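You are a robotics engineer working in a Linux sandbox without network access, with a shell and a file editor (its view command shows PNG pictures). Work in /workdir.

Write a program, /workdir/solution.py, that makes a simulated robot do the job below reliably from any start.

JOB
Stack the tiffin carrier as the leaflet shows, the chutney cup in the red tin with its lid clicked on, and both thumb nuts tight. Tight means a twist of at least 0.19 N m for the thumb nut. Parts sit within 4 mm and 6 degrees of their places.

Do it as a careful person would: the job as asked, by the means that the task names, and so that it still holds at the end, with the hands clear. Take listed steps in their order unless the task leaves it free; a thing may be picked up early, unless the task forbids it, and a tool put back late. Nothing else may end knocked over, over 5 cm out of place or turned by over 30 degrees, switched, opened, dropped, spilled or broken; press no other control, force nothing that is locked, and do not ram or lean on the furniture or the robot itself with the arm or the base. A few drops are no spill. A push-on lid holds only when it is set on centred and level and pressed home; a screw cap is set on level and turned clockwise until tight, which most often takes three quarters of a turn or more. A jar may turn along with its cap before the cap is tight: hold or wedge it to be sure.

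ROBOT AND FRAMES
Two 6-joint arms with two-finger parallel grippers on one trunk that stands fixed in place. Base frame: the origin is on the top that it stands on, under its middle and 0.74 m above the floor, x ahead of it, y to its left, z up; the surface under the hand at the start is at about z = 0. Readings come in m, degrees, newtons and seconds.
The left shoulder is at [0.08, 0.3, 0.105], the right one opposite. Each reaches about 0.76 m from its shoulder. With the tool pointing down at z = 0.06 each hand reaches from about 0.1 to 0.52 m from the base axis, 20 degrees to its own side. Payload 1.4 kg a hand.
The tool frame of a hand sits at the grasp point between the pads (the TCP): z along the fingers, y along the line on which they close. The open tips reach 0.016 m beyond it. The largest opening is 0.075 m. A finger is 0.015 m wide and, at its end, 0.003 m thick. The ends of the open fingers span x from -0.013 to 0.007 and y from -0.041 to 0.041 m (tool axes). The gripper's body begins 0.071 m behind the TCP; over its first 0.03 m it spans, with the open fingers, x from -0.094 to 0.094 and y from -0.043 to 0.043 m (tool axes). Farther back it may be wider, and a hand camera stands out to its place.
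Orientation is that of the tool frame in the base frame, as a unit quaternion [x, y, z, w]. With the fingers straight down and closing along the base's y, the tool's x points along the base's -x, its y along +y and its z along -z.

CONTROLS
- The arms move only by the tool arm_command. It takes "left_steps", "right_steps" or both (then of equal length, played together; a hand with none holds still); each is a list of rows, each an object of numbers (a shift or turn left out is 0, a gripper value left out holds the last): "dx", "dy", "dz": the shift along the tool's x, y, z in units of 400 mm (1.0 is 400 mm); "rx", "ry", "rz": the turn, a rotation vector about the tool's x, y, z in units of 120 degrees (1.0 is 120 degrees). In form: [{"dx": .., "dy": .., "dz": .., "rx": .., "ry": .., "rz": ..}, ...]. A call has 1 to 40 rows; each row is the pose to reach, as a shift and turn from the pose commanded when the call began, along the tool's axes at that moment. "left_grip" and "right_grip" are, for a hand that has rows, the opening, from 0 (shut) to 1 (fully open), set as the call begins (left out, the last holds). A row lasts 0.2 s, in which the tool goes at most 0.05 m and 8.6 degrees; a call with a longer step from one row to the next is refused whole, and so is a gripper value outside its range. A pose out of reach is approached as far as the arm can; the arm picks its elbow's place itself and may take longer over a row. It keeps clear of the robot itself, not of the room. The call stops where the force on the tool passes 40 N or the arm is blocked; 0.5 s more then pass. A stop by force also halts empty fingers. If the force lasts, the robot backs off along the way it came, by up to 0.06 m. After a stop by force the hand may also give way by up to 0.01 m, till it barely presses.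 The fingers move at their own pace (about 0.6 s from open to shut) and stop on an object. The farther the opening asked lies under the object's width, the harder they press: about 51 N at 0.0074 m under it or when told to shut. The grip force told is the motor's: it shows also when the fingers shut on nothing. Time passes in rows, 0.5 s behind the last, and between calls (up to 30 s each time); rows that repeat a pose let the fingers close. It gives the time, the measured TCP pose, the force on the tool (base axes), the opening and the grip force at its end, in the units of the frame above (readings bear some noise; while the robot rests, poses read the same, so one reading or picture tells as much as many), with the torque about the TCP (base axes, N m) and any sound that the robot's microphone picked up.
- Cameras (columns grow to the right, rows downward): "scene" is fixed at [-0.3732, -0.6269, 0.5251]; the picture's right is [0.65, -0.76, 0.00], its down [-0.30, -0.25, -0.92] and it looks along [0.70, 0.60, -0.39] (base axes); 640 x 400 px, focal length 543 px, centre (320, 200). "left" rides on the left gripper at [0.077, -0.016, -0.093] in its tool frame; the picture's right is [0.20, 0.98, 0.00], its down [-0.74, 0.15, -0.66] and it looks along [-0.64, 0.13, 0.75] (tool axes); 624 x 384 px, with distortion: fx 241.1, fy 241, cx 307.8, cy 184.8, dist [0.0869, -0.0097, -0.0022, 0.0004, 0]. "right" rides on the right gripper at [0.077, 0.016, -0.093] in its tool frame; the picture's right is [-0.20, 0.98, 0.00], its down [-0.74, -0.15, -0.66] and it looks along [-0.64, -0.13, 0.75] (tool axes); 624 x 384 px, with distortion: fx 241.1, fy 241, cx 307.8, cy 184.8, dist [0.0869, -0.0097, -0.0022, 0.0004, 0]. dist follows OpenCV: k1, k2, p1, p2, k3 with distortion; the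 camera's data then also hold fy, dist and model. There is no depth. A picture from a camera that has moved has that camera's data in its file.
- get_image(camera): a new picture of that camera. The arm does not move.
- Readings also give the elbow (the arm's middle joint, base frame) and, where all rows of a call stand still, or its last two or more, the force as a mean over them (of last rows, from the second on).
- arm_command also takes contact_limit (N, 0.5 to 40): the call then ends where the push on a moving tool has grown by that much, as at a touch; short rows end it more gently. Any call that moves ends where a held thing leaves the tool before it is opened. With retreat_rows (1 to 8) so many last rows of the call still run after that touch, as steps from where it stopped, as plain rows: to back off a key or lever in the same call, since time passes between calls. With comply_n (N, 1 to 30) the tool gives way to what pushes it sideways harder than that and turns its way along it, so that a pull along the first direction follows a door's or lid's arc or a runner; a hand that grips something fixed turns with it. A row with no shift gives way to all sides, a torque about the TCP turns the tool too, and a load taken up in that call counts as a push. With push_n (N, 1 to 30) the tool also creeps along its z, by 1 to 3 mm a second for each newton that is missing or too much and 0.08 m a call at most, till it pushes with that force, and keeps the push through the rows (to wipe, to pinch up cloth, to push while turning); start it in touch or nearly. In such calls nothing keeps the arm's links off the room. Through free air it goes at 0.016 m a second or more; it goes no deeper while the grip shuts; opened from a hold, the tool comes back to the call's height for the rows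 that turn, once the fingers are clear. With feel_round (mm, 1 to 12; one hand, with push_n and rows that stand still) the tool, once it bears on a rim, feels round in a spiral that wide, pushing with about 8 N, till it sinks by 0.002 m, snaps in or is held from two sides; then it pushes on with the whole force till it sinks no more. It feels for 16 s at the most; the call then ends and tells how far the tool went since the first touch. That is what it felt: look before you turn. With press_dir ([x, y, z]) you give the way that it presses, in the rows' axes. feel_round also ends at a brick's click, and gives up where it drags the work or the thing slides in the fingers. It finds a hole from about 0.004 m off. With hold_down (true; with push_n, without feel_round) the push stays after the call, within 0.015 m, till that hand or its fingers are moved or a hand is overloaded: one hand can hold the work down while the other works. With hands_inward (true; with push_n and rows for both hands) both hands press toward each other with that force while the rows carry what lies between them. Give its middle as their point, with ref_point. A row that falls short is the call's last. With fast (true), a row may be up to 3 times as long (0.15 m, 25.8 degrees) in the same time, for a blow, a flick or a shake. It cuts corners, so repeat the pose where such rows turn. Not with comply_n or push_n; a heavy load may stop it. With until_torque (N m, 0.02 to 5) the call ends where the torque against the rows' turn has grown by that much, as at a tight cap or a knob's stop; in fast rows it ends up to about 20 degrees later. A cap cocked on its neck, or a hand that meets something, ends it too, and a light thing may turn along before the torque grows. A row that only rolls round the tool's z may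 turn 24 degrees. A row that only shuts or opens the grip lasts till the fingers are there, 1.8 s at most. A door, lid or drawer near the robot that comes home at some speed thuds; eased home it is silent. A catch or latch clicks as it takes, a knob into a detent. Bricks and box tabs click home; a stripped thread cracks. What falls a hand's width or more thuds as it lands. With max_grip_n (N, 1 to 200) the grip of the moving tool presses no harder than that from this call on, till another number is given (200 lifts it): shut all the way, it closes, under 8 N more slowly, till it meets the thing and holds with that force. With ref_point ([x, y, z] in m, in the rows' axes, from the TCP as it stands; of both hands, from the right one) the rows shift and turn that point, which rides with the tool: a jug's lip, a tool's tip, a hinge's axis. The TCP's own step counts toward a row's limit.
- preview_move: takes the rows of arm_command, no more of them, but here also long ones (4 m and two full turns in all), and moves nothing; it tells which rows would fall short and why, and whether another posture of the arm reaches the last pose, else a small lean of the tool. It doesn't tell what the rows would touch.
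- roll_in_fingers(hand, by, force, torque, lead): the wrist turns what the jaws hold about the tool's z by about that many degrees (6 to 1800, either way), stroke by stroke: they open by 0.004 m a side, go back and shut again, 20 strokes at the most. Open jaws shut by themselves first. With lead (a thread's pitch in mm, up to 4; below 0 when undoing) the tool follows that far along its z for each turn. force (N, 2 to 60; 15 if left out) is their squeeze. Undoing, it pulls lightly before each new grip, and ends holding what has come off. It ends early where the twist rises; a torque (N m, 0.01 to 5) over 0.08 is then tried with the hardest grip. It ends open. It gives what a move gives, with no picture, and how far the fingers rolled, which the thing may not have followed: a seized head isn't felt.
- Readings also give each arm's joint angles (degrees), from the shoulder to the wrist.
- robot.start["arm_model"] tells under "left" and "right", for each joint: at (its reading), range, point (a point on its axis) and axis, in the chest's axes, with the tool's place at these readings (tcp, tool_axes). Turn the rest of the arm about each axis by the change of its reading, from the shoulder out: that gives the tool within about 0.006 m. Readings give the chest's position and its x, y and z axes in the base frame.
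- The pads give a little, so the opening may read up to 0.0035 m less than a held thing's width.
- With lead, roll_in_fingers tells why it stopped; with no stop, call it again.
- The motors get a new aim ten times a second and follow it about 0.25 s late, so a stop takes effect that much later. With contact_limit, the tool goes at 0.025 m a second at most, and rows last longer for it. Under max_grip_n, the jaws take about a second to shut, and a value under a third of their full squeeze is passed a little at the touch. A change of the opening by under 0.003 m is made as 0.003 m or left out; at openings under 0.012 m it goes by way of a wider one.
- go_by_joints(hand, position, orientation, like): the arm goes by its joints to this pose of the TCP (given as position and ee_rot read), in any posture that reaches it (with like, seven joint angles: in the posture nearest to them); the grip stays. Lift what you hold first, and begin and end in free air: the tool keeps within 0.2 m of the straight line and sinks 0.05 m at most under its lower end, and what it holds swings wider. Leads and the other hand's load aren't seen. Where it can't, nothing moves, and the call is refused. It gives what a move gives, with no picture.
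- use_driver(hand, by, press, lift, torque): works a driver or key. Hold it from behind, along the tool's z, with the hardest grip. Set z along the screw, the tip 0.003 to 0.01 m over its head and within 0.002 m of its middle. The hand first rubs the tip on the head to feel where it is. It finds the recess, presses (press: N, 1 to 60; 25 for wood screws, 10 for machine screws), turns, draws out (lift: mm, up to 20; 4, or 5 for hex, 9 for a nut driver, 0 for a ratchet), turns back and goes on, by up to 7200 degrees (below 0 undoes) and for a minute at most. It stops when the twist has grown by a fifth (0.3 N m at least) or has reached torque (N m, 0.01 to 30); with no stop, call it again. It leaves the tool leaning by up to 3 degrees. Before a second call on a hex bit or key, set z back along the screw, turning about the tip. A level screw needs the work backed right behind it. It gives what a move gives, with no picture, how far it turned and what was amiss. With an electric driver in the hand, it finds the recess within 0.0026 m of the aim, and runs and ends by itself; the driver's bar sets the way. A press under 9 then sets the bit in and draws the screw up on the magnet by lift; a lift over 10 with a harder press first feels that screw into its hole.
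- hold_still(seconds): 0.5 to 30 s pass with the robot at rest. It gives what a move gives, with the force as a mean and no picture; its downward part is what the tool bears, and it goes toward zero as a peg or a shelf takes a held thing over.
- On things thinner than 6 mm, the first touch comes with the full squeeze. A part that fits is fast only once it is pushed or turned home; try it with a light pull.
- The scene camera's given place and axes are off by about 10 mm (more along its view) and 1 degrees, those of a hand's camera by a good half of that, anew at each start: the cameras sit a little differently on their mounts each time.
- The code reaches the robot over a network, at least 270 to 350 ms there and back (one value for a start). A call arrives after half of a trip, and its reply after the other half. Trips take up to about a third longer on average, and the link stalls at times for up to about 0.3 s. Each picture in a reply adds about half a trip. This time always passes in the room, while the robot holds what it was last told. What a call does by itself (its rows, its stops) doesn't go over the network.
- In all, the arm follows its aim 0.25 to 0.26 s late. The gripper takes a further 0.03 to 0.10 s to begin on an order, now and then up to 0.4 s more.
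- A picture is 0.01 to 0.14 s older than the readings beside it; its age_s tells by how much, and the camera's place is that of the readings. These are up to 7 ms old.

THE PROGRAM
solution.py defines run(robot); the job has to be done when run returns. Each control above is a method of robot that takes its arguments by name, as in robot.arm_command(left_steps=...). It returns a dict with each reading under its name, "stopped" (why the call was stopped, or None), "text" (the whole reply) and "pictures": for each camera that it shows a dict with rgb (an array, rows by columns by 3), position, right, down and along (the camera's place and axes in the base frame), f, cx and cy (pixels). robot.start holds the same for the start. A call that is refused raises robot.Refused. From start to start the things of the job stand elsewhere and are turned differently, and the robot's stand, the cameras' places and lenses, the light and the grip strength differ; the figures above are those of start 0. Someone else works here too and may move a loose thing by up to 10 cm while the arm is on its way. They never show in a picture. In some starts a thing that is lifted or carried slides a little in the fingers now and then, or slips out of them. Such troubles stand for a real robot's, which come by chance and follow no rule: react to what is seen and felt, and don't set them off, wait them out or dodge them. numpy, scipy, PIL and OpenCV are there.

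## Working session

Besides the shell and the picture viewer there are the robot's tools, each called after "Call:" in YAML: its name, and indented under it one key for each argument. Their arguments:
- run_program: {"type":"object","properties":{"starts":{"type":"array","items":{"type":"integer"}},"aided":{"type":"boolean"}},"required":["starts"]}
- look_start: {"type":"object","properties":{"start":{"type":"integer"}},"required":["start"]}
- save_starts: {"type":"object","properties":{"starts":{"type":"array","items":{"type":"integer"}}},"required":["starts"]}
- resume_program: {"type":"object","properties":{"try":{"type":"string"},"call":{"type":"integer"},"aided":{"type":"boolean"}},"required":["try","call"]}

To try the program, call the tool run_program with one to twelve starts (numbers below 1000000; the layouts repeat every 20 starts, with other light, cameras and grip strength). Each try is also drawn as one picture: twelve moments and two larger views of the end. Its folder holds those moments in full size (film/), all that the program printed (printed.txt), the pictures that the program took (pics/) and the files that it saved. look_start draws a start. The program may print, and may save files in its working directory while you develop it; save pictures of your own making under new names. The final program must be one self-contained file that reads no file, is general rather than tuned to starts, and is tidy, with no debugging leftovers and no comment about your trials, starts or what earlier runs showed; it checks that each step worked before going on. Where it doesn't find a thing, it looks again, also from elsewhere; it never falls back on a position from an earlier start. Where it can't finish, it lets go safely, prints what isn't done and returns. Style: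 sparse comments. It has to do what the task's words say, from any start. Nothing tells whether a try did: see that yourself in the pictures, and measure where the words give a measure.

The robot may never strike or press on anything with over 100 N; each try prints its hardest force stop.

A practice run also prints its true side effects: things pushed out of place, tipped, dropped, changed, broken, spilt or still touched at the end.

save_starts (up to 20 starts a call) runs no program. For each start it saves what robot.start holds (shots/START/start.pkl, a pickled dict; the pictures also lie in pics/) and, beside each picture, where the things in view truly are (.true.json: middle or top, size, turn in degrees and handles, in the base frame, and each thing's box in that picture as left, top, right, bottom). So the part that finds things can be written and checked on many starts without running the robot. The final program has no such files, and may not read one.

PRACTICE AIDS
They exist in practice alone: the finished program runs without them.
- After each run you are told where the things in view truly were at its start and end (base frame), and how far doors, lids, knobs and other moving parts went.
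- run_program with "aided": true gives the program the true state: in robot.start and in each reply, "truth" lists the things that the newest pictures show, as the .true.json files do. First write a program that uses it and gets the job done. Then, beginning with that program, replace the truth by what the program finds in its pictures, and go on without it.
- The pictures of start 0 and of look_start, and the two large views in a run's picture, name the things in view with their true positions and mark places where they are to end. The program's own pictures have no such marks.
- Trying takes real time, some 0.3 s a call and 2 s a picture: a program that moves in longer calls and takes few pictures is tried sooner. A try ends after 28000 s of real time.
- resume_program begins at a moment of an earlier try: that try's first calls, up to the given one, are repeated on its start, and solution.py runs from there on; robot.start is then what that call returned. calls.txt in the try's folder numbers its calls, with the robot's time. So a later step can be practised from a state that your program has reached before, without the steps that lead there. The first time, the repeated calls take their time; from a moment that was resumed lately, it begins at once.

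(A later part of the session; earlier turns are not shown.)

```bash
cd /workdir && cat src/scene.py
```

```text
# ---------------------------------------------------------------- the scene

DRIFT = spread_of(0.7, 0.7, 0.15, 0.15)
JITTER = spread_of(0.1, 0.1, 0.06, 0.06)
FLOOR = spread_of(0.15, 0.15, 0.25, 0.15)
SLACK = spread_of(0.8, 0.8, 0.5, 0.5)
YAWS = np.arange(-90, 90, 2.5)


class Hand:
    def __init__(self, tracker, side, start):
        data, read = start["pictures"][side], read_pose(side, start)
        self.side, self.lens, self.mount = side, Lens(data), inv(read) @ camera_pose(data)
        self.linkage = Linkage(tracker, side, inverse(side, read))
        self.tool = Node(tracker, self.linkage, np.eye(4), DRIFT)
        self.camera = Node(tracker, self.tool, self.mount, spread_of(3.5, 7, 0.4, 0.4))
        self.opening, self.finger_fits = start[side + "_opening"], []

    def moved_to(self, q):
        keep = np.exp(-norm(q - self.linkage.q) / 60)
        self.linkage.move_to(q)
        self.tool.local = twist(keep * untwist(self.tool.local))
        self.tool.loosen(DRIFT * np.sqrt(1 - keep ** 2), keep)

    def joints_for(self, T):
        """The joint readings at which the tool truly stands at T."""
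        q = inverse(self.side, inv(self.linkage.base) @ T @ inv(self.tool.local))
        return q - self.linkage.bend(q - self.linkage.errors[:6])

    def pose_at(self, q):
        return self.linkage.base @ forward(self.side, q + self.linkage.bend(q)) @ self.tool.local


class Thing(Node):
    """A part; mark is the height of its plainest outline, and it can come to rest tipped by the angles in falls."""

    def __init__(self, tracker, name, shape, radius, height, mark, weight, eared=True, falls=()):
        super().__init__(tracker, None, np.eye(4), FLOOR)
        self.name, self.shape, self.radius, self.height, self.mark = name, shape, radius, height, mark
        self.weight, self.eared, self.floor = weight, eared, 0.0 if name == "frame" else TRAY
        self.known, self.tumbled, self.misses, self.votes = False, False, 0, np.zeros(len(YAWS))
        self.rests = [np.eye(4)] + [raised(turn("x", a), -apply(turn("x", a), shape.points)[:, 2].min()) for a in falls]
        edge = shape.points[::len(shape.points) // 50 + 1]
        self.balls = np.c_[edge, np.full(len(edge), 0.002)]

    def held(self):
        return self.parent is not None and not isinstance(self.parent, Thing)

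    def lose(self):
        self.attach(None)
        self.known, self.tumbled = False, True

    def leeway(self):
        """How far it may have slid in the fingers or been pushed without anyone knowing."""
        if self.held() or self.tumbled:
            return spread_of(2.5, 2.5, 3.5, 4 * self.eared)
        return spread_of(2.5, 0.5, 0.4, 3 * self.eared)

    def yaw_known(self):
        rivals = np.abs(wrap(YAWS - YAWS[self.votes.argmax()], 180)) > 10
        return not self.eared or self.name == "handle" or self.votes.max() - self.votes[rivals].max() > 12

    def template(self, rest):
        """The outline that gives it away from above: its points, normals and height, and the yaws to try."""
        if tilt_of(rest) > 1:
            eye = apply(inv(rest), UP)
            points, tangents, _ = self.shape.outline(eye)
            along = tangents @ rest[:2, :3].T
            shown = np.flatnonzero(~self.shape.hides(points, eye) & (norm(along, axis=1) > 0.4 * norm(tangents, axis=1)))
            shown = shown[::len(shown) // 60 + 1]
            points = apply(rest, points[shown])
            return points[:, :2], along[shown, ::-1] * (1, -1), points[:, 2].mean(), range(0, 360, 5 if self.eared else 20)
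        if self.name == "handle":
            points = [(x, y) for x in np.linspace(-0.074, 0.074, 20) for y in (-0.0108, 0.0108)]
            points += [(x, y) for x in (-0.078, 0.078) for y in np.linspace(-0.007, 0.007, 6)]
            return np.array(points), np.repeat([(0, 1), (1, 0)], (40, 12), 0), self.mark, range(0, 180, 5)
        a = np.arange(40) * np.pi / 20
        normals = np.c_[np.cos(a), np.sin(a)]
        return normals * self.radius, normals, self.mark, [0]


class Scene:
    def __init__(self, start):
        self.tracker = tracker = Tracker()
        self.hands = {side: Hand(tracker, side, start) for side in SIDES}
        self.tins = [Thing(tracker, colour + " tin", tin_shape(colour), TIN_RADIUS, TIN_HEIGHT, TIN_HEIGHT, 0.9)
                     for colour in ("green", "blue", "yellow", "red")]
        self.cap = Thing(tracker, "cup lid", cap_shape(), CAP_RADIUS, CAP_HEIGHT, CAP_HEIGHT, 0.05, False)
        self.frame = Thing(tracker, "frame", frame_shape(), 0.057, ROD_TOP, 0.0083, 2.0)
        self.lid = Thing(tracker, "tiffin lid", lid_shape(), 0.0553, 0.0251, 0.0086, 0.7)
        self.handle = Thing(tracker, "handle", handle_shape(), 0.03, 0.041, 0.004, 0.5, True, [97])
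        self.cup = Thing(tracker, "chutney cup", cup_shape(), CUP_RADIUS, CUP_HEIGHT, CUP_HEIGHT, 0.2, False, [90])
        self.nuts = [Thing(tracker, name + " thumb nut", nut_shape(), NUT_RADIUS, NUT_HEIGHT, NUT_HEIGHT, 0.2, False, [36, 90, 180])
                     for name in ("first", "second")]
        self.things = self.tins + [self.cap, self.lid, self.frame, self.handle, self.cup] + self.nuts
        self.album, self.focus, self.homes, self.limits = [], [], {}, (np.inf, np.inf)

    def loose(self):
        return [thing for thing in self.things if thing.known and thing.parent is None]

    def stack(self):
        return [thing for thing in self.things if thing.parent is self.frame and thing.eared]

    def near(self):
        """The things that matter to the work in hand."""
        return [thing for thing in self.things if thing in self.focus + [self.frame] + self.stack()[-2:]]

    def read(self, reading):
        for side, hand in self.hands.items():
            hand.moved_to(inverse(side, read_pose(side, reading)))
            hand.opening = reading[side + "_opening"]

    def room(self, balls, skip=()):
        """For each ball, the way to the table, the camera pole, the nearest thing or what stands behind the things."""
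        x, y, z, radius = np.moveaxis(balls, -1, 0)
        floor = min([TRAY] + [max(apply(thing.pose(), thing.shape.points)[:, 2].min(), 0) for thing in skip])
        limit = np.where(y > self.frame.pose()[1, 3] - 0.1, *self.limits)
        behind = np.maximum(limit + 0.3 * z - x, z - 0.29)
        room = np.minimum.reduce([z - floor, np.hypot(x, y) - 0.065, behind]) - radius
        for thing in self.things:
            if (thing.known or thing is self.frame) and thing not in skip and not thing.held():
                T = thing.pose()
                near = (np.hypot(x - T[0, 3], y - T[1, 3]) < 0.12 + radius) & (z < T[2, 3] + thing.height + 0.04 + radius)
                room[near] = np.minimum(room[near], thing.shape.distance(apply(inv(T), balls[near][:, :3])) - radius[near])
        return room

    def fence(self):
        """Note where things lie, and keep the arms from going beyond them, where the leaflet stands."""
        for thing in self.loose():
            if thing.pose()[2, 3] < 0.02:
                self.homes[tuple(thing.pose()[:2, 3].round(2))] = thing.radius
        x, y = np.array([(0.35, 1.0)] + [(x + radius, y) for (x, y), radius in self.homes.items()]).T
        self.limits = x[y > self.frame.pose()[1, 3] - 0.15].max() + 0.02, x.max() + 0.06

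    def place(self, picture):
        """Where the picture's camera and the two hands were, by what is known of the arms now."""
        tools = {side: hand.pose_at(picture.joints[side]) for side, hand in self.hands.items()}
        picture.camera = tools[picture.side] @ self.hands[picture.side].camera.local
        picture.hands = [(picture.shapes[side], inv(picture.camera) @ tools[side]) for side in SIDES]

    def match(self, picture, thing, T, cov, **options):
        back, others = inv(picture.camera), list(picture.hands)
        for other in self.things:
            D = back @ other.pose()
            if other is not thing and other.known and unit(D[:3, 3]) @ unit((back @ T)[:3, 3]) > 0.4:
                others.append((other.shape, D))
        return Match(picture, thing.shape, back @ T, cov + np.diag(FLOOR ** 2), others, **options)

    def fit_fingers(self, picture, hand):
        """The fingers in the picture tell how the camera sits on the hand."""
        state = "open" if hand.opening > 0.07 else "shut" if hand.opening < 0.001 else None
        if state and hand.finger_fits.count(state) < 2 and not any(t.parent is hand.tool for t in self.things):
            hand.finger_fits.append(state)
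            C, G = hand.tool.seen_from(hand.camera)
            match = Match(picture, picture.shapes[hand.side], C, G @ self.tracker.cov @ G.T + np.diag(FLOOR ** 2), [])
            debug("fingers", picture, None, match)
            if match.quality > 0.6:
                self.tracker.absorb_match(G, match, spread_of(0.2, 0.3, 0.15, 0.15))

    def see(self, side, data, things):
        """Take in a picture of a hand's camera; returns the things that it shows where they were expected."""
        hand, picture = self.hands[side], Picture(data)
        hand.moved_to(inverse(side, camera_pose(data) @ inv(hand.mount)))
        hand.tool.loosen(JITTER)
        picture.side, picture.joints = side, {s: other.linkage.q for s, other in self.hands.items()}
        picture.shapes = {s: hand_shape(s, other.opening) for s, other in self.hands.items()}
        self.album = self.album[-11:] + [picture]
        self.fit_fingers(picture, hand)
        return [thing for thing in things if thing.known and self.track(picture, thing)]

    def review(self, things, pictures):
        """Track things through earlier pictures, taken since they last moved."""
        now = {side: hand.linkage.q for side, hand in self.hands.items()}
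        for picture in pictures:
            self.hands[picture.side].moved_to(picture.joints[picture.side])
            for thing in things:
                if thing.known:
                    self.track(picture, thing)
        for side, hand in self.hands.items():
            hand.moved_to(now[side])

    def track(self, picture, thing):
        self.place(picture)
        C, G = thing.seen_from(self.hands[picture.side].camera)
        if norm(C[:3, 3]) > 0.55:
            return False
        cov = 1.5 * G @ self.tracker.cov @ G.T + np.diag(SLACK ** 2)
        match = self.match(picture, thing, thing.pose(), cov, hops=4 if thing in self.focus else 1)
        if thing in self.focus:
            bold = self.match(picture, thing, thing.pose(), cov + np.diag(thing.leeway() ** 2), hops=8)
            if bold.score() > match.score() + 3 + 0.02 * match.amount and bold.quality > 0.5:
                if bold.twist @ match.prior @ bold.twist > 10:
                    debug("jump", picture.side, thing.name, six(twist(bold.twist)), round(match.quality, 2), round(bold.quality, 2))
                    thing.loosen(thing.leeway())
                match = bold
        debug("track", picture, thing, match)
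        if match.amount < 8 or match.quality < 0.45 or match.surprise > 30:
            thing.misses += match.amount > 15 and match.quality < 0.4
            return False
        self.tracker.absorb_match(G, match, FLOOR)
        thing.misses = 0
        if not thing.yaw_known():
            self.place(picture)
            thing.votes = thing.votes + self.yaw_support(picture, thing, thing.pose())
            change = wrap(YAWS[thing.votes.argmax()] - yaw_of(thing.pose()), 180)
            if abs(change) > 3:
                thing.local = thing.local @ turn("z", change)
                thing.loosen(spread_of(0.3, 0, 0, 3), np.r_[np.ones(5), 0])
        return True

    def yaw_support(self, picture, thing, T):
        """How well the picture shows the ears of a thing that lies at T, for each of YAWS."""
        support = []
        for yaw in YAWS:
            C = inv(picture.camera) @ T @ turn("z", yaw - yaw_of(T))
            points, normals, weights = picture.trace(thing.shape, C, picture.hands, beyond=0.058)
            pixels = picture.project(apply(C, points))
            support.append(sum(picture.edges.support(pixels, normals, reach) for reach in (1, 3)) @ weights)
        return np.array(support)

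    def candidates(self, picture, thing, rest, floor):
        """The likeliest poses of a thing that lies on a floor in one of its attitudes."""
        points, normals, height, yaws = thing.template(rest)
        plan, pad = picture.plan_view(floor + height), 45
        padded, (rows, columns) = np.pad(plan, ((0, 0), (pad, pad), (pad, pad))), plan.shape[1:]
        best, which = np.zeros((2, rows, columns), np.int16)
        for yaw in yaws:
            R, score = turn("z", yaw)[:2, :2], np.zeros_like(best)
            for k, (u, v) in zip(bin_of(normals @ R.T), np.round(points @ R.T / CELL).astype(int) + pad):
                score += padded[k, v:v + rows, u:u + columns]
            best, which = np.maximum(best, score), np.where(score > best, yaw, which)
        if floor > TRAY:
            best *= norm(GRID - self.frame.pose()[:2, 3], axis=2) < 0.06
        peaks = np.argwhere((best == ndimage.maximum_filter(best, 9)) & (best > 12 * len(points)))
        rivals = [other for other in self.things if other.known and other is not thing and not other.held()
                  and (other.parent is None and floor <= TRAY or other.radius == thing.radius)]
        share, found = 0.3 if thing.tumbled else 0.8, []
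        for v, u in peaks[np.argsort(-best[tuple(peaks.T)])][:40]:
            T = standing(*GRID[v, u], floor, which[v, u]) @ rest
            if (all(norm((other.pose() - T)[:2, 3]) > share * (other.radius + thing.radius) for other in rivals)
                    and picture.colour_match(thing.shape, inv(picture.camera) @ T, []) > 0.3):
                found.append(T)
        return found[:4]

    def places(self, picture, thing):
        """Where the picture suggests that a thing lies; one that has fallen may have tipped, or lie on the stack."""
        if not thing.tumbled:
            return self.candidates(picture, thing, np.eye(4), thing.floor)
        floors = [TRAY / 2] + [top.pose()[2, 3] + TIN_FLOOR for top in self.stack()[:5][-1:] if not thing.eared]
        return [T for floor in floors for rest in thing.rests for T in self.candidates(picture, thing, rest, floor)]

    def find(self, thing, pictures, least=0.0, guesses=()):
        """Search the pictures for a thing that lies loose; all that show a place have a say on it."""
        camera, found = self.hands[pictures[-1].side].camera.jacobian(), []
        tilt = 0.5 + deg(np.sqrt(np.trace((camera @ self.tracker.cov @ camera.T)[3:, 3:]) / 3))
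        spread, reach = spread_of(4 * tilt, 3 * tilt, tilt, 4 if thing.eared else 0.5), 4
        if thing.tumbled:
            spread, reach = spread_of(4 * tilt, 4 * tilt, 8, 8 if thing.eared else 0.5), np.inf
        cov = np.diag(spread ** 2)
        for picture in pictures:
            self.place(picture)
        for picture in pictures:
            for T in list(guesses) + self.places(picture, thing):
                if any(gap(T, other)[0] < 0.008 and T[:3, 2] @ other[:3, 2] > 0.95 for _, other in found):
                    continue
                match = self.match(picture, thing, T, cov, reach=reach)
                if thing.eared and thing is not self.handle and match.quality > 0.25:
                    T = T @ turn("z", YAWS[self.yaw_support(picture, thing, picture.camera @ match.pose()).argmax()] - yaw_of(T))
                    match = self.match(picture, thing, T, cov, reach=reach)
                if match.amount > 10 and match.quality > 0.5 and match.colour > 0.5:
                    if thing.tumbled:
                        T = picture.camera @ match.pose()
                    views = [match] + [self.match(p, thing, T, cov) for p in pictures if p is not picture]
                    found.append((sum(view.evidence() for view in views), T))
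                    debug("find", picture, thing, match, T, found[-1][0])
        evidence, T = max(found, key=lambda f: f[0], default=(0, None))
        if evidence > least:
            up = 0.3 if thing is self.frame else 2.5 if self.homes else 1
            thing.reset(None, T, spread / 1.5 if thing.tumbled else spread_of(5 * tilt, up, 0.4, 4 if thing.eared else 0.5))
            thing.known, thing.misses, thing.votes = True, 0, np.zeros(len(YAWS))
        return evidence > least
```

```bash
cd /workdir && cat tmp/sim.py; cat tmp/fake.py; cat tmp/ed.py; cat tmp/lib.py
```

```text
# own kinematic toy world with ray-cast pictures: closed-loop test of control flow. sim.py layout first_step last_step [event...]
exec(open('tmp/lib.py').read());use('kin','shapes','things','picture','track','scene','arm','plan','job','dev')
LAY=pickle.load(open('tmp/layouts.pkl','rb'));PROBE=0
COL={'green':(60,150,70),'blue':(50,90,200),'yellow':(220,190,40),'red':(200,45,40),'orange':(235,130,30),'brass':(190,160,60),'steel':(170,172,175),None:(45,45,48)}
def cast(shape,o,d):
    t=np.full(len(d),np.inf);N=np.zeros((len(d),3))
    def put(tt,ok,n):
        ok=ok&(tt>.005)&(tt<t);t[ok]=tt[ok];N[ok]=n[ok] if n.ndim==2 else n
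    with np.errstate(all='ignore'):
        for back,R,r,lo,hi in shape.tubes:
            p=apply(back,o);v=d@back[:3,:3].T
            for z in(lo,hi):
                tt=(z-p[2])/v[:,2];q=np.hypot(p[0]+tt*v[:,0],p[1]+tt*v[:,1]);put(tt,(q<R)&(q>=r),back[2,:3])
            a=(v[:,:2]**2).sum(1);b=v[:,:2]@p[:2]
            for rr,s in((R,-1),(r,1)):
                if rr:
                    tt=(-b+s*np.sqrt(b*b-a*(p[:2]@p[:2]-rr*rr)))/a;h=p+tt[:,None]*v;put(tt,(h[:,2]>lo)&(h[:,2]<hi),(h*(1,1,0)/rr)@back[:3,:3])
        for P in shape.hulls:
            rate=d@P[:,:3].T;tt=-(P[:,:3]@o+P[:,3])/rate;e=np.where(rate<0,tt,-np.inf);put(e.max(1),e.max(1)<np.where(rate>=0,tt,np.inf).min(1),P[e.argmax(1),:3])
    return t,N
class Body:pass
class Sim:
    Refused=KeyError
    def __init__(s,l,seed=0):
        s.rng=rng=np.random.default_rng(seed);s.start=start=pickle.load(open(f'shots/{l}/start.pkl','rb'));s.r={k:v for k,v in start.items() if k!='pictures'};s.r.update(text='',stopped=None)
        s.aim={h:read_pose(h,start) for h in SIDES};s.t=0;s.sc=sc=Scene(start);s.steps=leaflet(sc);nuts=list(sc.nuts);s.rays={};s.events=[];s.held={};s.since=0;s.snapped=False
        for h,H in sc.hands.items():
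            H.linkage.correct(rng.normal(size=11)*np.sqrt(np.diag(sc.tracker.cov)[H.linkage.slots])*.7);H.camera.correct(rng.normal(size=6)*spread_of(2,4,.3,.3))
            L=H.lens;u=np.dstack(np.meshgrid(np.arange(624.),np.arange(384.))).reshape(-1,1,2)
            x=cv2.undistortPoints(u,np.array([[L.focal[0],0,L.centre[0]],[0,L.focal[1],L.centre[1]],[0,0,1]]),np.array(L.dist))[:,0];x=np.c_[x,np.ones(len(x))];s.rays[h]=x/norm(x,axis=1,keepdims=True)
        for t in LAY[l]:
            t=LAY[l][t] if isinstance(t,(str,int)) else t
            n=TN.get(t['name'],t['name'].replace('tiffin tin','tin'));th=nuts.pop(0) if n=='thumb nut' else next((x for x in sc.things if x.name==n),None)
            if th:th.local=standing(*t['centre'][:2],th.floor,t['yaw']);th.known=True
        for tube in[(.0109,0,.0,.0044)][:0]:pass
        for n in sc.nuts:n.shape.tubes[0]=(np.eye(4),NUT_RADIUS,.003,.004,NUT_HEIGHT);n.shape.tubes[1]=(np.eye(4),.0073,.004,0,.004)
        sc.cup.shape.tube(.021,0,0,.001);sc.frame.shape.tube(.055,0,0,.004)
        for e,g in zip(EARS,(-1,1)):sc.frame.shape.block((min(g*.059,g*.0777),-.0114,0),(max(g*.059,g*.0777),.0114,.004))
    def get_image(s,camera):
        sc=s.sc;H=sc.hands[camera];C=H.camera.pose();o=C[:3,3];d=s.rays[camera]@C[:3,:3].T
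        with np.errstate(all='ignore'):t=np.where(d[:,2]<0,(.002-o[2])/d[:,2],9.)
        p=o+t[:,None]*d;rgb=np.outer(1+.04*np.sin(p[:,1]*300+3*np.sin(p[:,0]*25)),(120,105,90.))
        for shape,T,c,R in[(x.shape,x.pose(),(0,0,x.height/2),np.hypot(x.height/2,.08 if x.eared else x.radius)+.003) for x in sc.things]+[(hand_shape(h,s.r[h+'_opening']),G.tool.pose(),(-.03,0,-.1),.15) for h,G in sc.hands.items()]:
            v=apply(T,c)-o;k=np.flatnonzero(d@v>np.sqrt(v@v-R*R)) if v@v>R*R else np.arange(len(d))
            if not len(k):continue
            tt,N=cast(shape,apply(inv(T),o),d[k]@T[:3,:3]);ok=tt<t[k];N=N[ok]@T[:3,:3].T;N*=-np.sign((N*d[k[ok]]).sum(1))[:,None];k=k[ok];t[k]=tt[ok]
            z=(o[2]+t[k]*d[k,2]-T[2,3])*(shape.colour is not None)
            rgb[k]=np.outer((.55+.4*N@unit((.3,.2,1)))*(.85+4*z.clip(0,.05)),COL[shape.colour])
        rgb=cv2.GaussianBlur(rgb.reshape(384,624,3),(0,0),.7)+s.rng.normal(size=(384,624,3))*2;s.t+=1
        Cn=read_pose(camera,s.r)@H.mount
        return dict(text='',truth=s.truth(),pictures={camera:dict(s.start['pictures'][camera],rgb=rgb.clip(0,255).astype(np.uint8),position=Cn[:3,3],right=Cn[:3,0],down=Cn[:3,1],along=Cn[:3,2])})
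    def truth(s):return[dict(name='thumb nut' if 'nut' in x.name else x.name,centre=x.pose()[:3,3],foot_top_z=(x.pose()[2,3],0),yaw=yaw_of(x.pose()),tilt=round(tilt_of(x.pose()))) for x in s.sc.things]
    def go_by_joints(s,hand,**k):s.aim[hand]=read_pose(hand,s.r);return dict(s.r,time_s=s.t)
    def between(s,h,o):
        T=s.sc.hands[h].tool.pose();g=np.array([(x,y,z) for y in np.arange(-o/2,o/2,.0004) for x in(-.004,0,.004) for z in(.004,.009,.014)]).reshape(-1,3)
        for x in s.sc.things:
            if x is not s.sc.frame and len(g) and norm(x.pose()[:3,3]-T[:3,3])<.1:
                y=g[x.shape.distance(apply(inv(x.pose())@T,g))<=1e-4,1]
                if len(y):return x,(y.max()+y.min())/2,s.step(x).hold.width+.0005
        return None,0,0
    def step(s,x):
        c=[t for t in s.steps if t.thing is x][0]
        if c.thread:c.x=ROD*np.sign((inv(s.sc.frame.pose())@x.pose())[0,3])
        return c
    def land(s,x):
        st=s.step(x);b,z=st.offsets()
        if b.max()<.008 and z.max()<st.mouth+.02 and(st.base.parent or st.base is s.sc.frame):x.reset(st.base,st.nearest_seat(),FLOOR)
        else:
            T=x.pose();rest=min(x.rests,key=lambda r:abs(tilt_of(r)-tilt_of(T)));yaw=yaw_of(T@inv(rest)) if tilt_of(rest)==0 else deg(np.arctan2(T[0,2],-T[1,2]))
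            x.reset(None,standing(*T[:2,3],TRAY,yaw)@rest,FLOOR);say('SIM landed',x.name,est(x))
    def arm_command(s,**k):
        stopped=None;heard='';sc=s.sc
        for h in SIDES:
            if h+'_steps' not in k:continue
            H=sc.hands[h];rows=k[h+'_steps'];n=len(rows);assert 1<=n<=40;q=inverse(h,read_pose(h,s.r));A=s.aim[h]
            if h+'_grip' in k:
                o=k[h+'_grip']*.075;x=s.held.get(h)
                if x and o>s.r[h+'_opening']:
                    del s.held[h]
                    if x.held():s.land(x)
                elif not x and o<s.r[h+'_opening']:
                    x,y,w=s.between(h,s.r[h+'_opening'])
                    if x and w>o:
                        s.held[h]=x;s.since=0
                        if not(s.step(x).thread and x.parent is sc.frame):x.reset(H.tool,shift(0,-y,0)@inv(H.tool.pose())@x.pose(),FLOOR)
                        s.r[h+'_opening']=w
                if h not in s.held:s.r[h+'_opening']=o
                s.r[h+'_grip_force']=20*(h in s.held)
            for row in rows:
                v=np.array([row.get(c,0) for c in('dx','dy','dz','rx','ry','rz')]);T=A@twist(v*np.repeat([.4,rad(120)],3));a=inverse(h,T);assert np.isfinite(a).all()
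                load=burden(h,q);lag=LAG+LAG_BY_LOAD*np.abs(load);a=a+SAG_BY_LOAD*load;q=np.clip(q,a-lag,a+lag);before=H.tool.pose();H.linkage.move_to(q);s.aim[h]=T;x=s.held.get(h)
                if x and x.parent is sc.frame:
                    x.local[2,3]+=yaw_of(H.tool.pose()@inv(before))/360*.001
                    if x.local[2,3]<NUT_SEAT:
                        x.local[2,3]=NUT_SEAT
                        if 'until_torque' in k:stopped='the torque grew';break
                elif x:
                    st=s.step(x);b,z=st.offsets();low=st.seat if b.max()<.003 or(b.max()<.008 and z.mean()<st.mouth-.002) else st.mouth if b.max()<.008 else TRAY-st.base.pose()[2,3]
                    if z.mean()<low and tilt_of(x.pose())<15:x.local=inv(H.tool.pose())@raised(x.pose(),low-z.mean())
                if not x and s.r[h+'_opening']==0 and sc.cap.parent and norm(apply(H.tool.pose(),FINGERTIP)-apply(sc.cap.pose(),(0,0,0)))<.008 and not s.snapped:heard='snap';s.snapped=True
                B=Arm.balls(ARMS[h],q,s.r[h+'_opening'],False);room=sc.room(B[None],[t for t in sc.things if t is x]).min()
                if room<-.004 and s.r[h+'_opening']:s.bumps=min(getattr(s,'bumps',0),room);say('SIM bump',h,round(room*1000))
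            T=forward(h,q);s.r[h+'_position']=T[:3,3];s.r[h+'_ee_rot']=Rotation.from_matrix(T[:3,:3]).as_quat();s.since+=h in s.held
            for e in s.events[:1]:
                if e(s,h):s.events.pop(0);stopped=getattr(s,'stop',None);s.stop=None
        s.t+=.2*n+.8
        return dict(s.r,time_s=s.t,stopped=stopped,heard=heard)
def drop(after,rest=0,dx=.03,dy=.03,yaw=40,z=TRAY,tilt=0):
    def e(s,h):
        x=s.held.get(h)
        if x and x.held() and s.since>=after:
            del s.held[h];s.r[h+'_opening']=0;s.r[h+'_grip_force']=20;s.stop='the held thing left the tool'
            if rest is None:s.land(x)
            else:x.reset(None,standing(*(x.pose()[:2,3]+(dx,dy)),z,yaw)@turn('x',tilt)@x.rests[rest],FLOOR)
            say('SIM dropped',x.name,est(x));return True
    return e
def move(name,dx,dy,yaw=0,near=.16):
    def e(s,h):
        x=next(t for t in s.sc.things if t.name==name)
        if JOB.scene.homes and norm((s.sc.hands[h].tool.pose()-x.pose())[:2,3])<near:x.local=shift(dx,dy,0)@x.local@turn('z',yaw);say('SIM moved',name,est(x));return True
    return e
def snapshot(tag):say('SNAP',tag)
def scenario(l,first,last,events=(),seed=0,survey=True):
    global LG,JOB,ARMS
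    TRACE.clear();FITS.clear();DOTS.clear();t0=time.time();S=Sim(l,seed);ARMS={h:Arm(S,S.sc,h) for h in SIDES};LG=Logger(S);JOB=job=Job(LG)
    for st,mine in list(zip(S.steps,job.steps))[:first]:
        st.thing.reset(st.base,shift(st.x,0,st.seat),FLOOR);mine.thing.reset(mine.base,shift(st.x,0,st.seat),spread_of(1,.7,.7,1));mine.thing.known=True;mine.thing.votes[0]=99
    if first:job.scene.frame.reset(None,S.sc.frame.pose(),spread_of(2,.3,.4,2));job.scene.frame.known=True;job.scene.frame.votes[0]=99
    try:
        if first:
            for t,m in zip(S.sc.things,job.scene.things):
                if not m.known:m.reset(None,t.pose(),spread_of(2,1,.4,2));m.known=True;m.votes[0]=99
            for a in job.arms:a.play(line(a.q,a.rest,.03),WIDEST);job.look(a,job.scene.loose());a.grip(0);job.look(a,job.scene.loose())
            job.scene.fence()
        else:job.survey()
        S.events=list(events)
        for st in job.steps[first:last]:say('SNAP',st.thing.name);job.persist(job.put,st)
        if last>10:job.persist(job.fasten,job.steps[-2:])
        job.persist(job.withdraw)
    except Exception:print('  !',repr(sys.exception()),[f'{f.name}:{f.lineno}' for f in traceback.extract_tb(sys.exception().__traceback__)[1:]])
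    import re
    notes=[re.sub(r'\[ +','[',re.sub(' +',' ',x.split(None,2)[2]))[:90] for x in TRACE if any(w in x for w in('setback','SIM','refound','relay')) and 'bump' not in x]
    print(f'L{l} {first}-{last} sim {S.t:.0f}s cpu {time.time()-t0:.0f}s bump {getattr(S,"bumps",0)*1000:.0f} placed',[int(S.step(st.thing).seated()) for st in S.steps[first:last]],*['\n     '+n for n in notes[:14]],flush=True)
    d=f'runs/999_start{seed}';os.makedirs(d,exist_ok=True);os.chdir(d);LG.save();os.chdir('/workdir')
if __name__=='__main__':
    for a in sys.argv[1:]:eval('scenario('+a+')')
# fake.py layouts... : control flow and planning with an ideal arm and no pictures
exec(open('tmp/lib.py').read());use('kin','shapes','things','picture','track','scene','arm','plan','job','dev')
import os,json
LAY=pickle.load(open('tmp/layouts.pkl','rb'));PROBE=0
class Fake:
    Refused=KeyError
    def __init__(s,start):s.start=start;s.r={k:v for k,v in start.items() if k!='pictures'};s.aim={h:read_pose(h,start) for h in SIDES};s.r.update(text='',stopped=None);s.t=0;s.n=0
    def go_by_joints(s,hand,**k):s.aim[hand]=read_pose(hand,s.r);return dict(s.r,time_s=s.t)
    def get_image(s,**k):return dict(text='')
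    def arm_command(s,**k):
        stopped=None;s.n+=1
        for h in SIDES:
            if h+'_steps' in k:
                rows=k[h+'_steps'];assert 1<=len(rows)<=40;n=len(rows);q=inverse(h,read_pose(h,s.r))
                if 'until_torque' in k:rows=rows[:6];stopped='the torque grew'
                for row in rows:
                    v=np.array([row.get(c,0) for c in('dx','dy','dz','rx','ry','rz')]);assert np.abs(v).max()<=1
                    T=s.aim[h]@twist(v*np.repeat([.4,rad(120)],3));a=inverse(h,T);assert np.isfinite(a).all()
                    q=np.clip(q,a-LAG,a+LAG)
                s.aim[h]=T;T=forward(h,q);s.r[h+'_position']=T[:3,3];s.r[h+'_ee_rot']=Rotation.from_matrix(T[:3,:3]).as_quat()
                if h+'_grip' in k:
                    o=k[h+'_grip']*.075;s.r[h+'_opening']=o if o or n>1 else WID[0]
        s.t+=.2*n+.8
        return dict(s.r,time_s=s.t,stopped=stopped,heard='snap' if PRESSED else '')
WID=[.003];PRESSED=[]
def look(arm,things):
    LG._r.t+=1;return [t for t in things if t.known]
Arm.look=look;Step.sure=lambda s:True
_press=Arm.press
def press(arm,f):PRESSED.append(1);_press(arm,f);PRESSED.clear()
Arm.press=press
def setup(l,jiggle=0):
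    global JOB,LG
    TRACE.clear();LG=Logger(Fake(pickle.load(open(f'shots/{l}/start.pkl','rb'))));JOB=Job(LG);sc=JOB.scene;nuts=list(sc.nuts)
    for t in (LAY[l].values() if isinstance(LAY[l],dict) else LAY[l]):
        n=TN.get(t['name'],t['name'].replace('tiffin tin','tin'));th=nuts.pop(0) if n=='thumb nut' else next((x for x in sc.things if x.name==n),None)
        if th:th.local=standing(*t['centre'][:2],th.floor,t['yaw']);th.known=True
    sc.frame.local=sc.frame.local@standing(*np.random.normal(size=2)*.01*jiggle,0,np.random.normal()*5*jiggle)
    for a in JOB.arms:a.play(line(a.q,a.rest,.03))
    sc.fence();JOB.survey=lambda:None
    return JOB,sc
def snapshot(tag):WID[0]=next((s.hold.width for s in JOB.steps if s.thing.name==tag),.0254);say('SNAP',tag)
def report(l,t0):
    f=lambda x:x.split('[')[1][:-1].replace('np.float64','').replace('(','').replace(')','').replace(', ','/').replace('inf','-')
    print(l,f'sim {LG._r.t:.0f}s cpu {time.time()-t0:.0f}s',[x.split(None,2)[2][:60] for x in TRACE if 'setback' in x],' '.join('R'*('relay' in x)+f(x) for x in TRACE if 'choose' in x or 'relay' in x),'|',*[x.split('note ')[1].replace('np.float64','').replace('first stroke','fs') for x in TRACE if 'note first' in x or 'note sweeps' in x],flush=True)
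    open(f'tmp/fake_{l}.txt','w').write('\n'.join(TRACE))
def trial(f):
    try:f()
    except Exception:print('  !',repr(sys.exception()),[f'{f.name}:{f.lineno}' for f in traceback.extract_tb(sys.exception().__traceback__)[1:]])
#MAIN
for l in eval('['+sys.argv[1]+']'):
    t0=time.time();setup(l,len(sys.argv)>2);trial(JOB.run);report(l,t0)
def sub(f,old,new,count=1):
    p='/workdir/src/'+f+'.py';s=open(p).read();assert old in s,(f,old);open(p,'w').write(s.replace(old,new) if count==0 else s.replace(old,new,count))
def between(f,a,b,new):
    p='/workdir/src/'+f+'.py';s=open(p).read();i=s.index(a);j=s.index(b,i+1) if b else len(s);open(p,'w').write(s[:i]+new+s[j:])
import pickle,cv2,numpy as np,glob,sys
np.set_printoptions(precision=4,suppress=True,linewidth=200)
def rundir(n):
    return glob.glob(f'/workdir/runs/{int(n):03d}_*')[0]
def load(n):
    return pickle.load(open(rundir(n)+'/log.pkl','rb'))
def pics(n):
    out=[];last=None
    for i,(name,k,r,note) in enumerate(load(n)):
        if 'left_position' in r:last=r
        for c,p in (r.get('pictures') or {}).items():
            p=dict(p)
            if p['rgb'].ndim<3:p['rgb']=cv2.imdecode(p['rgb'],1)
            p.update(cam=c,call=i,reading=last,truth=r.get('truth'),note=note);out.append(p)
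    return out
def sheet(ims,cols,path='/workdir/tmp/a.png',scale=1):
    h=max(i.shape[0] for i in ims);w=max(i.shape[1] for i in ims)
    S=np.zeros((h*((len(ims)+cols-1)//cols),w*cols,3),np.uint8)
    for k,i in enumerate(ims):S[k//cols*h:k//cols*h+i.shape[0],k%cols*w:k%cols*w+i.shape[1]]=i
    if scale!=1:S=cv2.resize(S,None,fx=scale,fy=scale,interpolation=cv2.INTER_CUBIC if scale>1 else cv2.INTER_AREA)
    cv2.imwrite(path,S[:,:,::-1])
def use(*names):
    for n in names: exec(compile(open(f'/workdir/src/{n}.py').read(),f'/workdir/src/{n}.py','exec'),globals())
def rundir(n,s=None):
    return sorted(glob.glob(f'/workdir/runs/{int(n):03d}_start'+('*' if s is None else str(s))))[0]
def starts(n):
    return sorted(int(d.split('start')[-1]) for d in glob.glob(f'/workdir/runs/{int(n):03d}_start*'))
def load(n,s=None):
    return pickle.load(open(rundir(n,s)+'/log.pkl','rb'))
def pics(n,s=None):
    out=[];last=None
    for i,(name,k,r,note) in enumerate(load(n,s)):
        if 'left_position' in r:last=r
        for c,p in (r.get('pictures') or {}).items():
            p=dict(p)
            if p['rgb'].ndim<3:p['rgb']=cv2.imdecode(p['rgb'],1)
            p.update(cam=c,call=i,reading=last,truth=r.get('truth'),note=note);out.append(p)
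    return out
def stated(p):
    return pose(Rotation.from_matrix(np.c_[p['right'],p['down'],p['along']]).as_matrix(),p['position'])
def dots(im,uv,col,s=1,r=0):
    for u in np.asarray(uv).reshape(-1,2):
        c=((u+.5)*s-.5)
        if np.abs(c).max()<1e4: cv2.circle(im,tuple((c*16).astype(int).tolist()),int(r*16)+6,col,-1,cv2.LINE_AA,4)
def big(rgb,s=2,gamma=.7):
    return cv2.resize((255*(rgb/255.)**gamma).astype(np.uint8),None,fx=s,fy=s,interpolation=cv2.INTER_CUBIC)
```

```bash
cd /workdir && cat tmp/body2.py; cat tmp/rd.py; cat tmp/tr.sh; cat tmp/v.py; cat tmp/crop.py; ls runs | tail -30; df -h . | tail -1
```

```text
exec(open('tmp/lib.py').read());use('kin','shapes','things','picture','track','scene','arm','plan')
np.set_printoptions(precision=0,suppress=True,linewidth=200)
ev,allq=pickle.load(open('tmp/body.pkl','rb'))
def B(side,q,o):
    ch=links(side,q);return np.concatenate([placed(b,T) for b,T in zip(LINK_BALLS+[hand_balls(side,o)],ch[:3]+ch[4:])],-2)
nl=sum(map(len,LINK_BALLS));HB=hand_balls('left',0)
def nm(i):return f'link{i}' if i<nl else str(HB[i-nl]*1000)
def pair(a,b):
    D=spatial.distance.cdist(a[:,:3],b[:,:3])-a[:,3:]-b[:,3];i,j=np.unravel_index(D.argmin(),D.shape);return D[i,j],i,j
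seen=set()
for d,i,hs,qq,w,ol,orr in ev:
    if (d,i//12) in seen:continue
    seen.add((d,i//12))
    if 'other' in w:
        a,b=B('left',qq['left'],ol),B('right',qq['right'],orr);m,p,q=pair(a,b);print(d[5:],i,'arms',round(m*1000),nm(p),nm(q),'| cam-cam',round(1000*pair(a[-3:],b[-3:])[0]),'cam-any',round(1000*pair(a[-3:],b)[0]),round(1000*pair(a,b[-3:])[0]))
    else:
        h=hs[0];a=B(h,qq[h],ol);root=np.array([(*arm_root(h)[:2],z,.055) for z in(.035,.08)]);m,p,q=pair(a[8:],np.r_[a[:4],root]);print(d[5:],i,'body',round(m*1000),nm(p+8),q,'wrist',links(h,qq[h])[2][:3,3]*1000,'tcp',forward(h,qq[h])[:3,3]*1000,'cam',a[-3]*1000)
R=[]
for ql,qr,ol,orr in allq[::2]:
    a,b=B('left',ql,ol),B('right',qr,orr);m,p,q=pair(a,b);R.append((m,p,q,ql,qr))
R.sort(key=lambda r:r[0]);last=None;n=0
for m,p,q,ql,qr in R:
    if (p,q)==last:continue
    last=(p,q);print(round(m*1000),nm(p),nm(q),ql,qr);n+=1
    if n>14:break
print('high elbows');Q=np.array([x[0]*1 for x in allq]+[x[1]*MIRROR['right'] for x in allq]);Q=Q[Q[:,2]>128];print(np.unique((Q/6).round()*6,axis=0)[:60].astype(int).tolist())
# rd.py run start a b : readings per call
import sys,pickle,numpy as np
L=pickle.load(open(f'runs/{int(sys.argv[1]):03d}_start{sys.argv[2]}/log.pkl','rb'))
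np.set_printoptions(precision=2,suppress=True,linewidth=200)
for i in range(int(sys.argv[3]),int(sys.argv[4])+1):
    n,k,r,_=L[i]
    if n=='get_image':continue
    hs=[h for h in('left','right') if h+'_steps' in k or k.get('hand')==h]
    s=f"{i} {r['time_s']:.1f} {n[:3]} {''.join(h[0] for h in hs)} n{len(k.get(hs[0]+'_steps',[]))} g{k.get(hs[0]+'_grip',-1/75)*75:.0f}/{k.get('max_grip_n','')} u{k.get('until_torque','')}"
    for h in('left','right'):s+=f" |{h[0]} F{np.array(r[h+'_contact_force'])} T{np.array(r[h+'_torque'])} o{r[h+'_opening']*1000:.1f} g{r[h+'_grip_force']:.0f}"
    print(' '.join(s.replace('[ ','[').split()),(r['stopped'] or '')[:50])
# tr.sh run start [grep pattern] [tail n] [width]
grep -E "${3:-.}" runs/$(printf %03d $1)_start$2/trace.txt | grep -v "^ *File\|^    [ a-zA-Z~^]" | sed 's/  */ /g; s/\[ /[/g; s/ \]/]/g' | tail -${4:-40} | cut -c1-${5:-240}
# v.py run start calls [scale] [cols] [nodots]
exec(open('tmp/lib.py').read())
n,s=int(sys.argv[1]),int(sys.argv[2]);calls=list(eval('['+sys.argv[3]+']'));sc=float(sys.argv[4]) if len(sys.argv)>4 else 1.5;cols=int(sys.argv[5]) if len(sys.argv)>5 else 2
L=load(n,s);D=pickle.load(open(rundir(n,s)+'/dots.pkl','rb'));ims=[]
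for c in calls:
    for cam,p in (L[c][2].get('pictures') or {}).items():
        im=big(cv2.imdecode(p['rgb'],1),sc,.75)
        if len(sys.argv)<7:
          for k,(name,uv,q,a,su) in enumerate(D.get(c,[])):
            ok=q>=.45 and su<30
            dots(im,uv.astype(float),(255,0,255) if ok else (255,60,0),sc,0.2)
            cv2.putText(im,f'{name[:9]} q{q:.2f} n{a:.0f} s{su:.0f}',(4,im.shape[0]-6-13*k),0,.42,(255,255,0),1,cv2.LINE_AA)
        cv2.putText(im,f'{c} {cam}',(4,14),0,.5,(0,255,255),1,cv2.LINE_AA);ims.append(im)
sheet(ims,cols)
# crop.py run start calls x y z [half px] [cols]: crops about a base-frame point (mm)
exec(open('tmp/lib.py').read());use('kin','shapes','things','picture')
a=sys.argv;L=load(a[1],a[2]);P=np.array([float(x) for x in a[4:7]])/1000;h=int(a[7]) if len(a)>7 else 45;ims=[]
for c in map(int,a[3].split(',')):
    for cam,p in L[c][2]['pictures'].items():
        rgb=cv2.imdecode(p['rgb'],1);u=Lens(dict(p,rgb=rgb)).project(apply(inv(camera_pose(p)),P[None]))[0].astype(int)
        im=np.pad(rgb,((300,300),(300,300),(0,0)))[u[1]+300-h:u[1]+300+h,u[0]+300-h:u[0]+300+h];im=cv2.resize(im,(360,360),interpolation=cv2.INTER_CUBIC);cv2.putText(im,f'{c}{cam[0]}',(3,15),0,.5,(255,255,0));ims.append(im)
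sheet(ims,int(a[8]) if len(a)>8 else 4)
008_start2
011_start3
011_start5
012_start3
012_start5
013_start0
013_start3
013_start5
013_start7
014_start1
014_start3
014_start5
014_start7
015_start5
016_start5
017_start5
018_start5
019_start0
019_start1
019_start12
019_start3
999_start0
999_start1
999_start2
999_start3
999_start4
999_start5
999_start6
999_start7
999_start8
/dev/vda        252G  4.2G   77G   6% /
```

```bash
cd /workdir && sh tmp/tr.sh 19 3 'wound|twisted|sweeps|setback|SNAP tight' 200 220 | head -60
```

```text
 489 1158.4 setback the second thumb nut doesn't go in
 525 1228.3 SNAP tightening the nuts 525
 532 1246.1 note sweeps [(-0.066, np.float64(-5.0), np.float64(-110.0), 55), (0.066, np.float64(-270.0), np.float64(-375.0), 45)]
 544 1280.3 wound l h 207.5 [350, -26, 208, 222, 33, 0] F[-6.1 2. 0.2] Tz 0.10 o 25.4 g 9 r h 207.6 [362, -158, 208, 222, 153, 0] F[-0.2 -4.7 -0.8] Tz 0.11 o 25.9 g 16 | frame [357.6 -87.8 0.7 -85.5 0.7] [356, -92, 0, 21
 547 1292.2 wound l h 207.3 [351, -26, 207, 222, -73, 0] F[-6.9 1.2 0.5] Tz 0.07 o 25.2 g 15 r h 207.4 [359, -158, 207, 222, 54, 0] F[-0.5 -4.2 -1.3] Tz 0.09 o 25.4 g 13 | frame [357.4 -89.7 0.7 -85.6 0.7] [355, -92, 0, 
 550 1303.9 wound l h 207.0 [352, -26, 207, 222, 180, 0] F[-7.4 2.1 0.8] Tz 0.08 o 25.4 g 14 r h 207.1 [359, -158, 207, 222, -51, 0] F[-0.5 -4. -0.3] Tz 0.09 o 25.2 g 12 | frame [356.1 -90.5 0.7 -86.9 0.7] [355, -92, 0, 
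 553 1315.5 wound l h 206.8 [352, -26, 207, 221, 72, 0] F[-5.8 1.1 -1.3] Tz 0.07 o 25.2 g 14 r h 206.9 [358, -158, 207, 221, -158, 0] F[0.7 -4.2 0.4] Tz 0.13 o 25.2 g 12 | frame [356.5 -91. 0.7 -87.3 0.7] [355, -92, 0, 2
 556 1327.2 wound l h 206.6 [352, -26, 206, 221, -36, 0] F[-6.3 3. -0.6] Tz 0.10 o 25.2 g 14 r h 206.7 [358, -158, 206, 221, 96, 0] F[0.5 -3.2 -3.4] Tz 0.11 o 25.2 g 14 | frame [356.6 -92.1 0.7 -88.1 0.7] [355, -92, 0, 2
 559 1338.7 wound l h 206.3 [353, -26, 206, 221, -144, 0] F[-5.7 1.1 -0.6] Tz 0.08 o 25.4 g 14 r h 206.4 [358, -158, 206, 221, -12, 0] F[-1.6 -3.3 0.] Tz 0.10 o 25.2 g 14 | frame [356.5 -91.6 0.7 -88.3 0.7] [355, -92, 0,
 562 1350.3 wound l h 206.1 [353, -26, 206, 220, 108, 0] F[-7.7 0.9 0.4] Tz 0.07 o 25.2 g 15 r h 206.1 [357, -158, 206, 220, -121, 0] F[-1.7 -3.9 0.5] Tz 0.13 o 25.2 g 14 | frame [357.3 -92.4 0.7 -88.6 0.7] [355, -92, 0,
 565 1361.8 wound l h 205.9 [353, -27, 205, 220, 0, 0] F[-6.3 1.5 -0.1] Tz 0.08 o 25.2 g 13 r h 205.8 [358, -159, 205, 220, 132, 0] F[-0.8 -2.9 -3.8] Tz 0.13 o 25.2 g 15 | frame [356.8 -91.9 0.7 -89.1 0.7] [355, -93, 0, 
 568 1373.1 wound l h 205.6 [353, -28, 205, 220, -109, 0] F[-6.4 0.5 0.1] Tz 0.08 o 25.2 g 14 r h 205.5 [357, -160, 205, 220, 23, 0] F[-0.8 -3.7 -0.4] Tz 0.12 o 25.2 g 14 | frame [357.2 -92.9 0.7 -88.7 0.7] [355, -94, 0,
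 571 1384.7 wound l h 205.3 [353, -27, 205, 219, 144, 0] F[-6.2 1.4 -0.1] Tz 0.08 o 25.4 g 14 r h 205.2 [357, -159, 205, 219, -85, 0] F[-1.5 -4. -0.4] Tz 0.09 o 25.2 g 14 | frame [356.5 -92.8 0.7 -88.4 0.7] [355, -93, 0,
 574 1396.3 wound l h 205.0 [353, -28, 205, 219, 36, 0] F[-6.2 1.8 0.] Tz 0.08 o 25.4 g 14 r h 204.9 [357, -160, 205, 219, 167, 0] F[-0.1 -4.6 -3.8] Tz 0.09 o 25.2 g 14 | frame [356.4 -93.3 0.7 -89.1 0.7] [355, -94, 0, 2
 577 1407.9 wound l h 204.8 [354, -28, 204, 219, -72, 0] F[-5.9 0.9 0.1] Tz 0.09 o 25.4 g 14 r h 204.6 [356, -160, 204, 219, 58, 0] F[-0.4 -4. 0.2] Tz 0.12 o 25.2 g 15 | frame [356.8 -93.3 0.7 -89.1 0.7] [355, -94, 0, 21
 580 1419.6 wound l h 204.5 [354, -29, 204, 219, 180, 0] F[-7.6 0.7 0.2] Tz 0.06 o 25.2 g 13 r h 204.3 [356, -161, 204, 219, -49, 0] F[0.2 -5.2 -0.2] Tz 0.09 o 25.2 g 12 | frame [357. -93.8 0.7 -90.3 0.7] [355, -95, 0, 2
 583 1431.1 wound l h 204.2 [353, -28, 204, 218, 72, 0] F[-6.9 0.9 0.6] Tz 0.11 o 25.2 g 14 r h 204.0 [355, -160, 204, 218, -157, 0] F[-0.4 -3.9 0.6] Tz 0.08 o 25.2 g 15 | frame [356.5 -94.1 0.7 -89.4 0.7] [354, -94, 0, 
 586 1442.8 wound l h 203.9 [353, -28, 203, 218, -36, 0] F[-7.6 1. 0.7] Tz 0.07 o 25.2 g 14 r h 203.7 [356, -160, 203, 218, 96, 0] F[-0.5 -4. -0.8] Tz 0.11 o 25.2 g 14 | frame [356. -95. 0.7 -89.4 0.7] [354, -94, 0, 213,
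 589 1454.3 wound l h 203.6 [353, -29, 203, 218, -144, 0] F[-5.6 0. -0.3] Tz 0.07 o 25.2 g 13 r h 203.5 [356, -161, 203, 218, -13, 0] F[-0.8 -5.5 -0.6] Tz 0.11 o 25.2 g 14 | frame [356. -94.4 0.7 -89.2 0.7] [354, -95, 0,
 592 1465.9 wound l h 203.2 [355, -28, 203, 217, 108, 0] F[-6.3 2.4 -0.1] Tz 0.06 o 25.4 g 14 r h 203.1 [356, -160, 203, 217, -121, 0] F[0.1 -4. -3.7] Tz 0.11 o 25.2 g 14 | frame [355.8 -95.1 0.7 -90.1 0.7] [355, -95, 0,
 597 1474.8 setback a hand couldn't follow its way
 608 1495.4 note sweeps [(-0.066, np.float64(-5.0), np.float64(-105.0), 45), (0.066, np.float64(-280.0), np.float64(-380.0), 30)]
 622 1535.8 note twisted l 0.12 96.2 h 202.6 [355, -27, 203, 217, 7, 0] F[-6.8 3.4 0.3] Tz 0.09 o 25.2 g 26 frame [356, -93, 0, 213, -90, 0]
 627 1553.1 note twisted l 0.12 192.4 h 202.3 [354, -26, 202, 217, -88, 0] F[-6.1 3.7 0.4] Tz 0.07 o 25.9 g 27 frame [356, -92, 0, 213, -89, 0]
 634 1573.1 note twisted l 0.12 287.7 h 202.0 [354, -26, 202, 217, -176, 0] F[-4.7 1.6 -3.7] Tz 0.13 o 25.0 g 28 frame [356, -92, 0, 213, -89, 0]
 640 1592.4 note twisted l 0.12 382.4 h 201.7 [356, -27, 202, 216, 115, 0] F[-5. 2.3 -0.4] Tz 0.25 o 25.0 g 27 frame [356, -93, 0, 213, -90, 0]
 648 1613.5 note twisted l 0.12 471.4 stopped in row 32 (left hand): the held h 201.5 [357, -35, 202, 216, 98, 0] F[0.2 0.5 0.8] Tz 0.00 o 0.0 g 43 frame [348, -100, 0, 213, -98, 0]
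 648 1613.5 setback the first thumb nut doesn't get tight
 659 1648.1 setback the first thumb nut isn't in its place
 681 1703.4 setback the frame isn't where it was
 683 1711.2 setback it slipped out of the fingers
 761 2036.1 setback stopped in row 31 (left hand): the arm was blocked; the commanded pose is now the measured one
```

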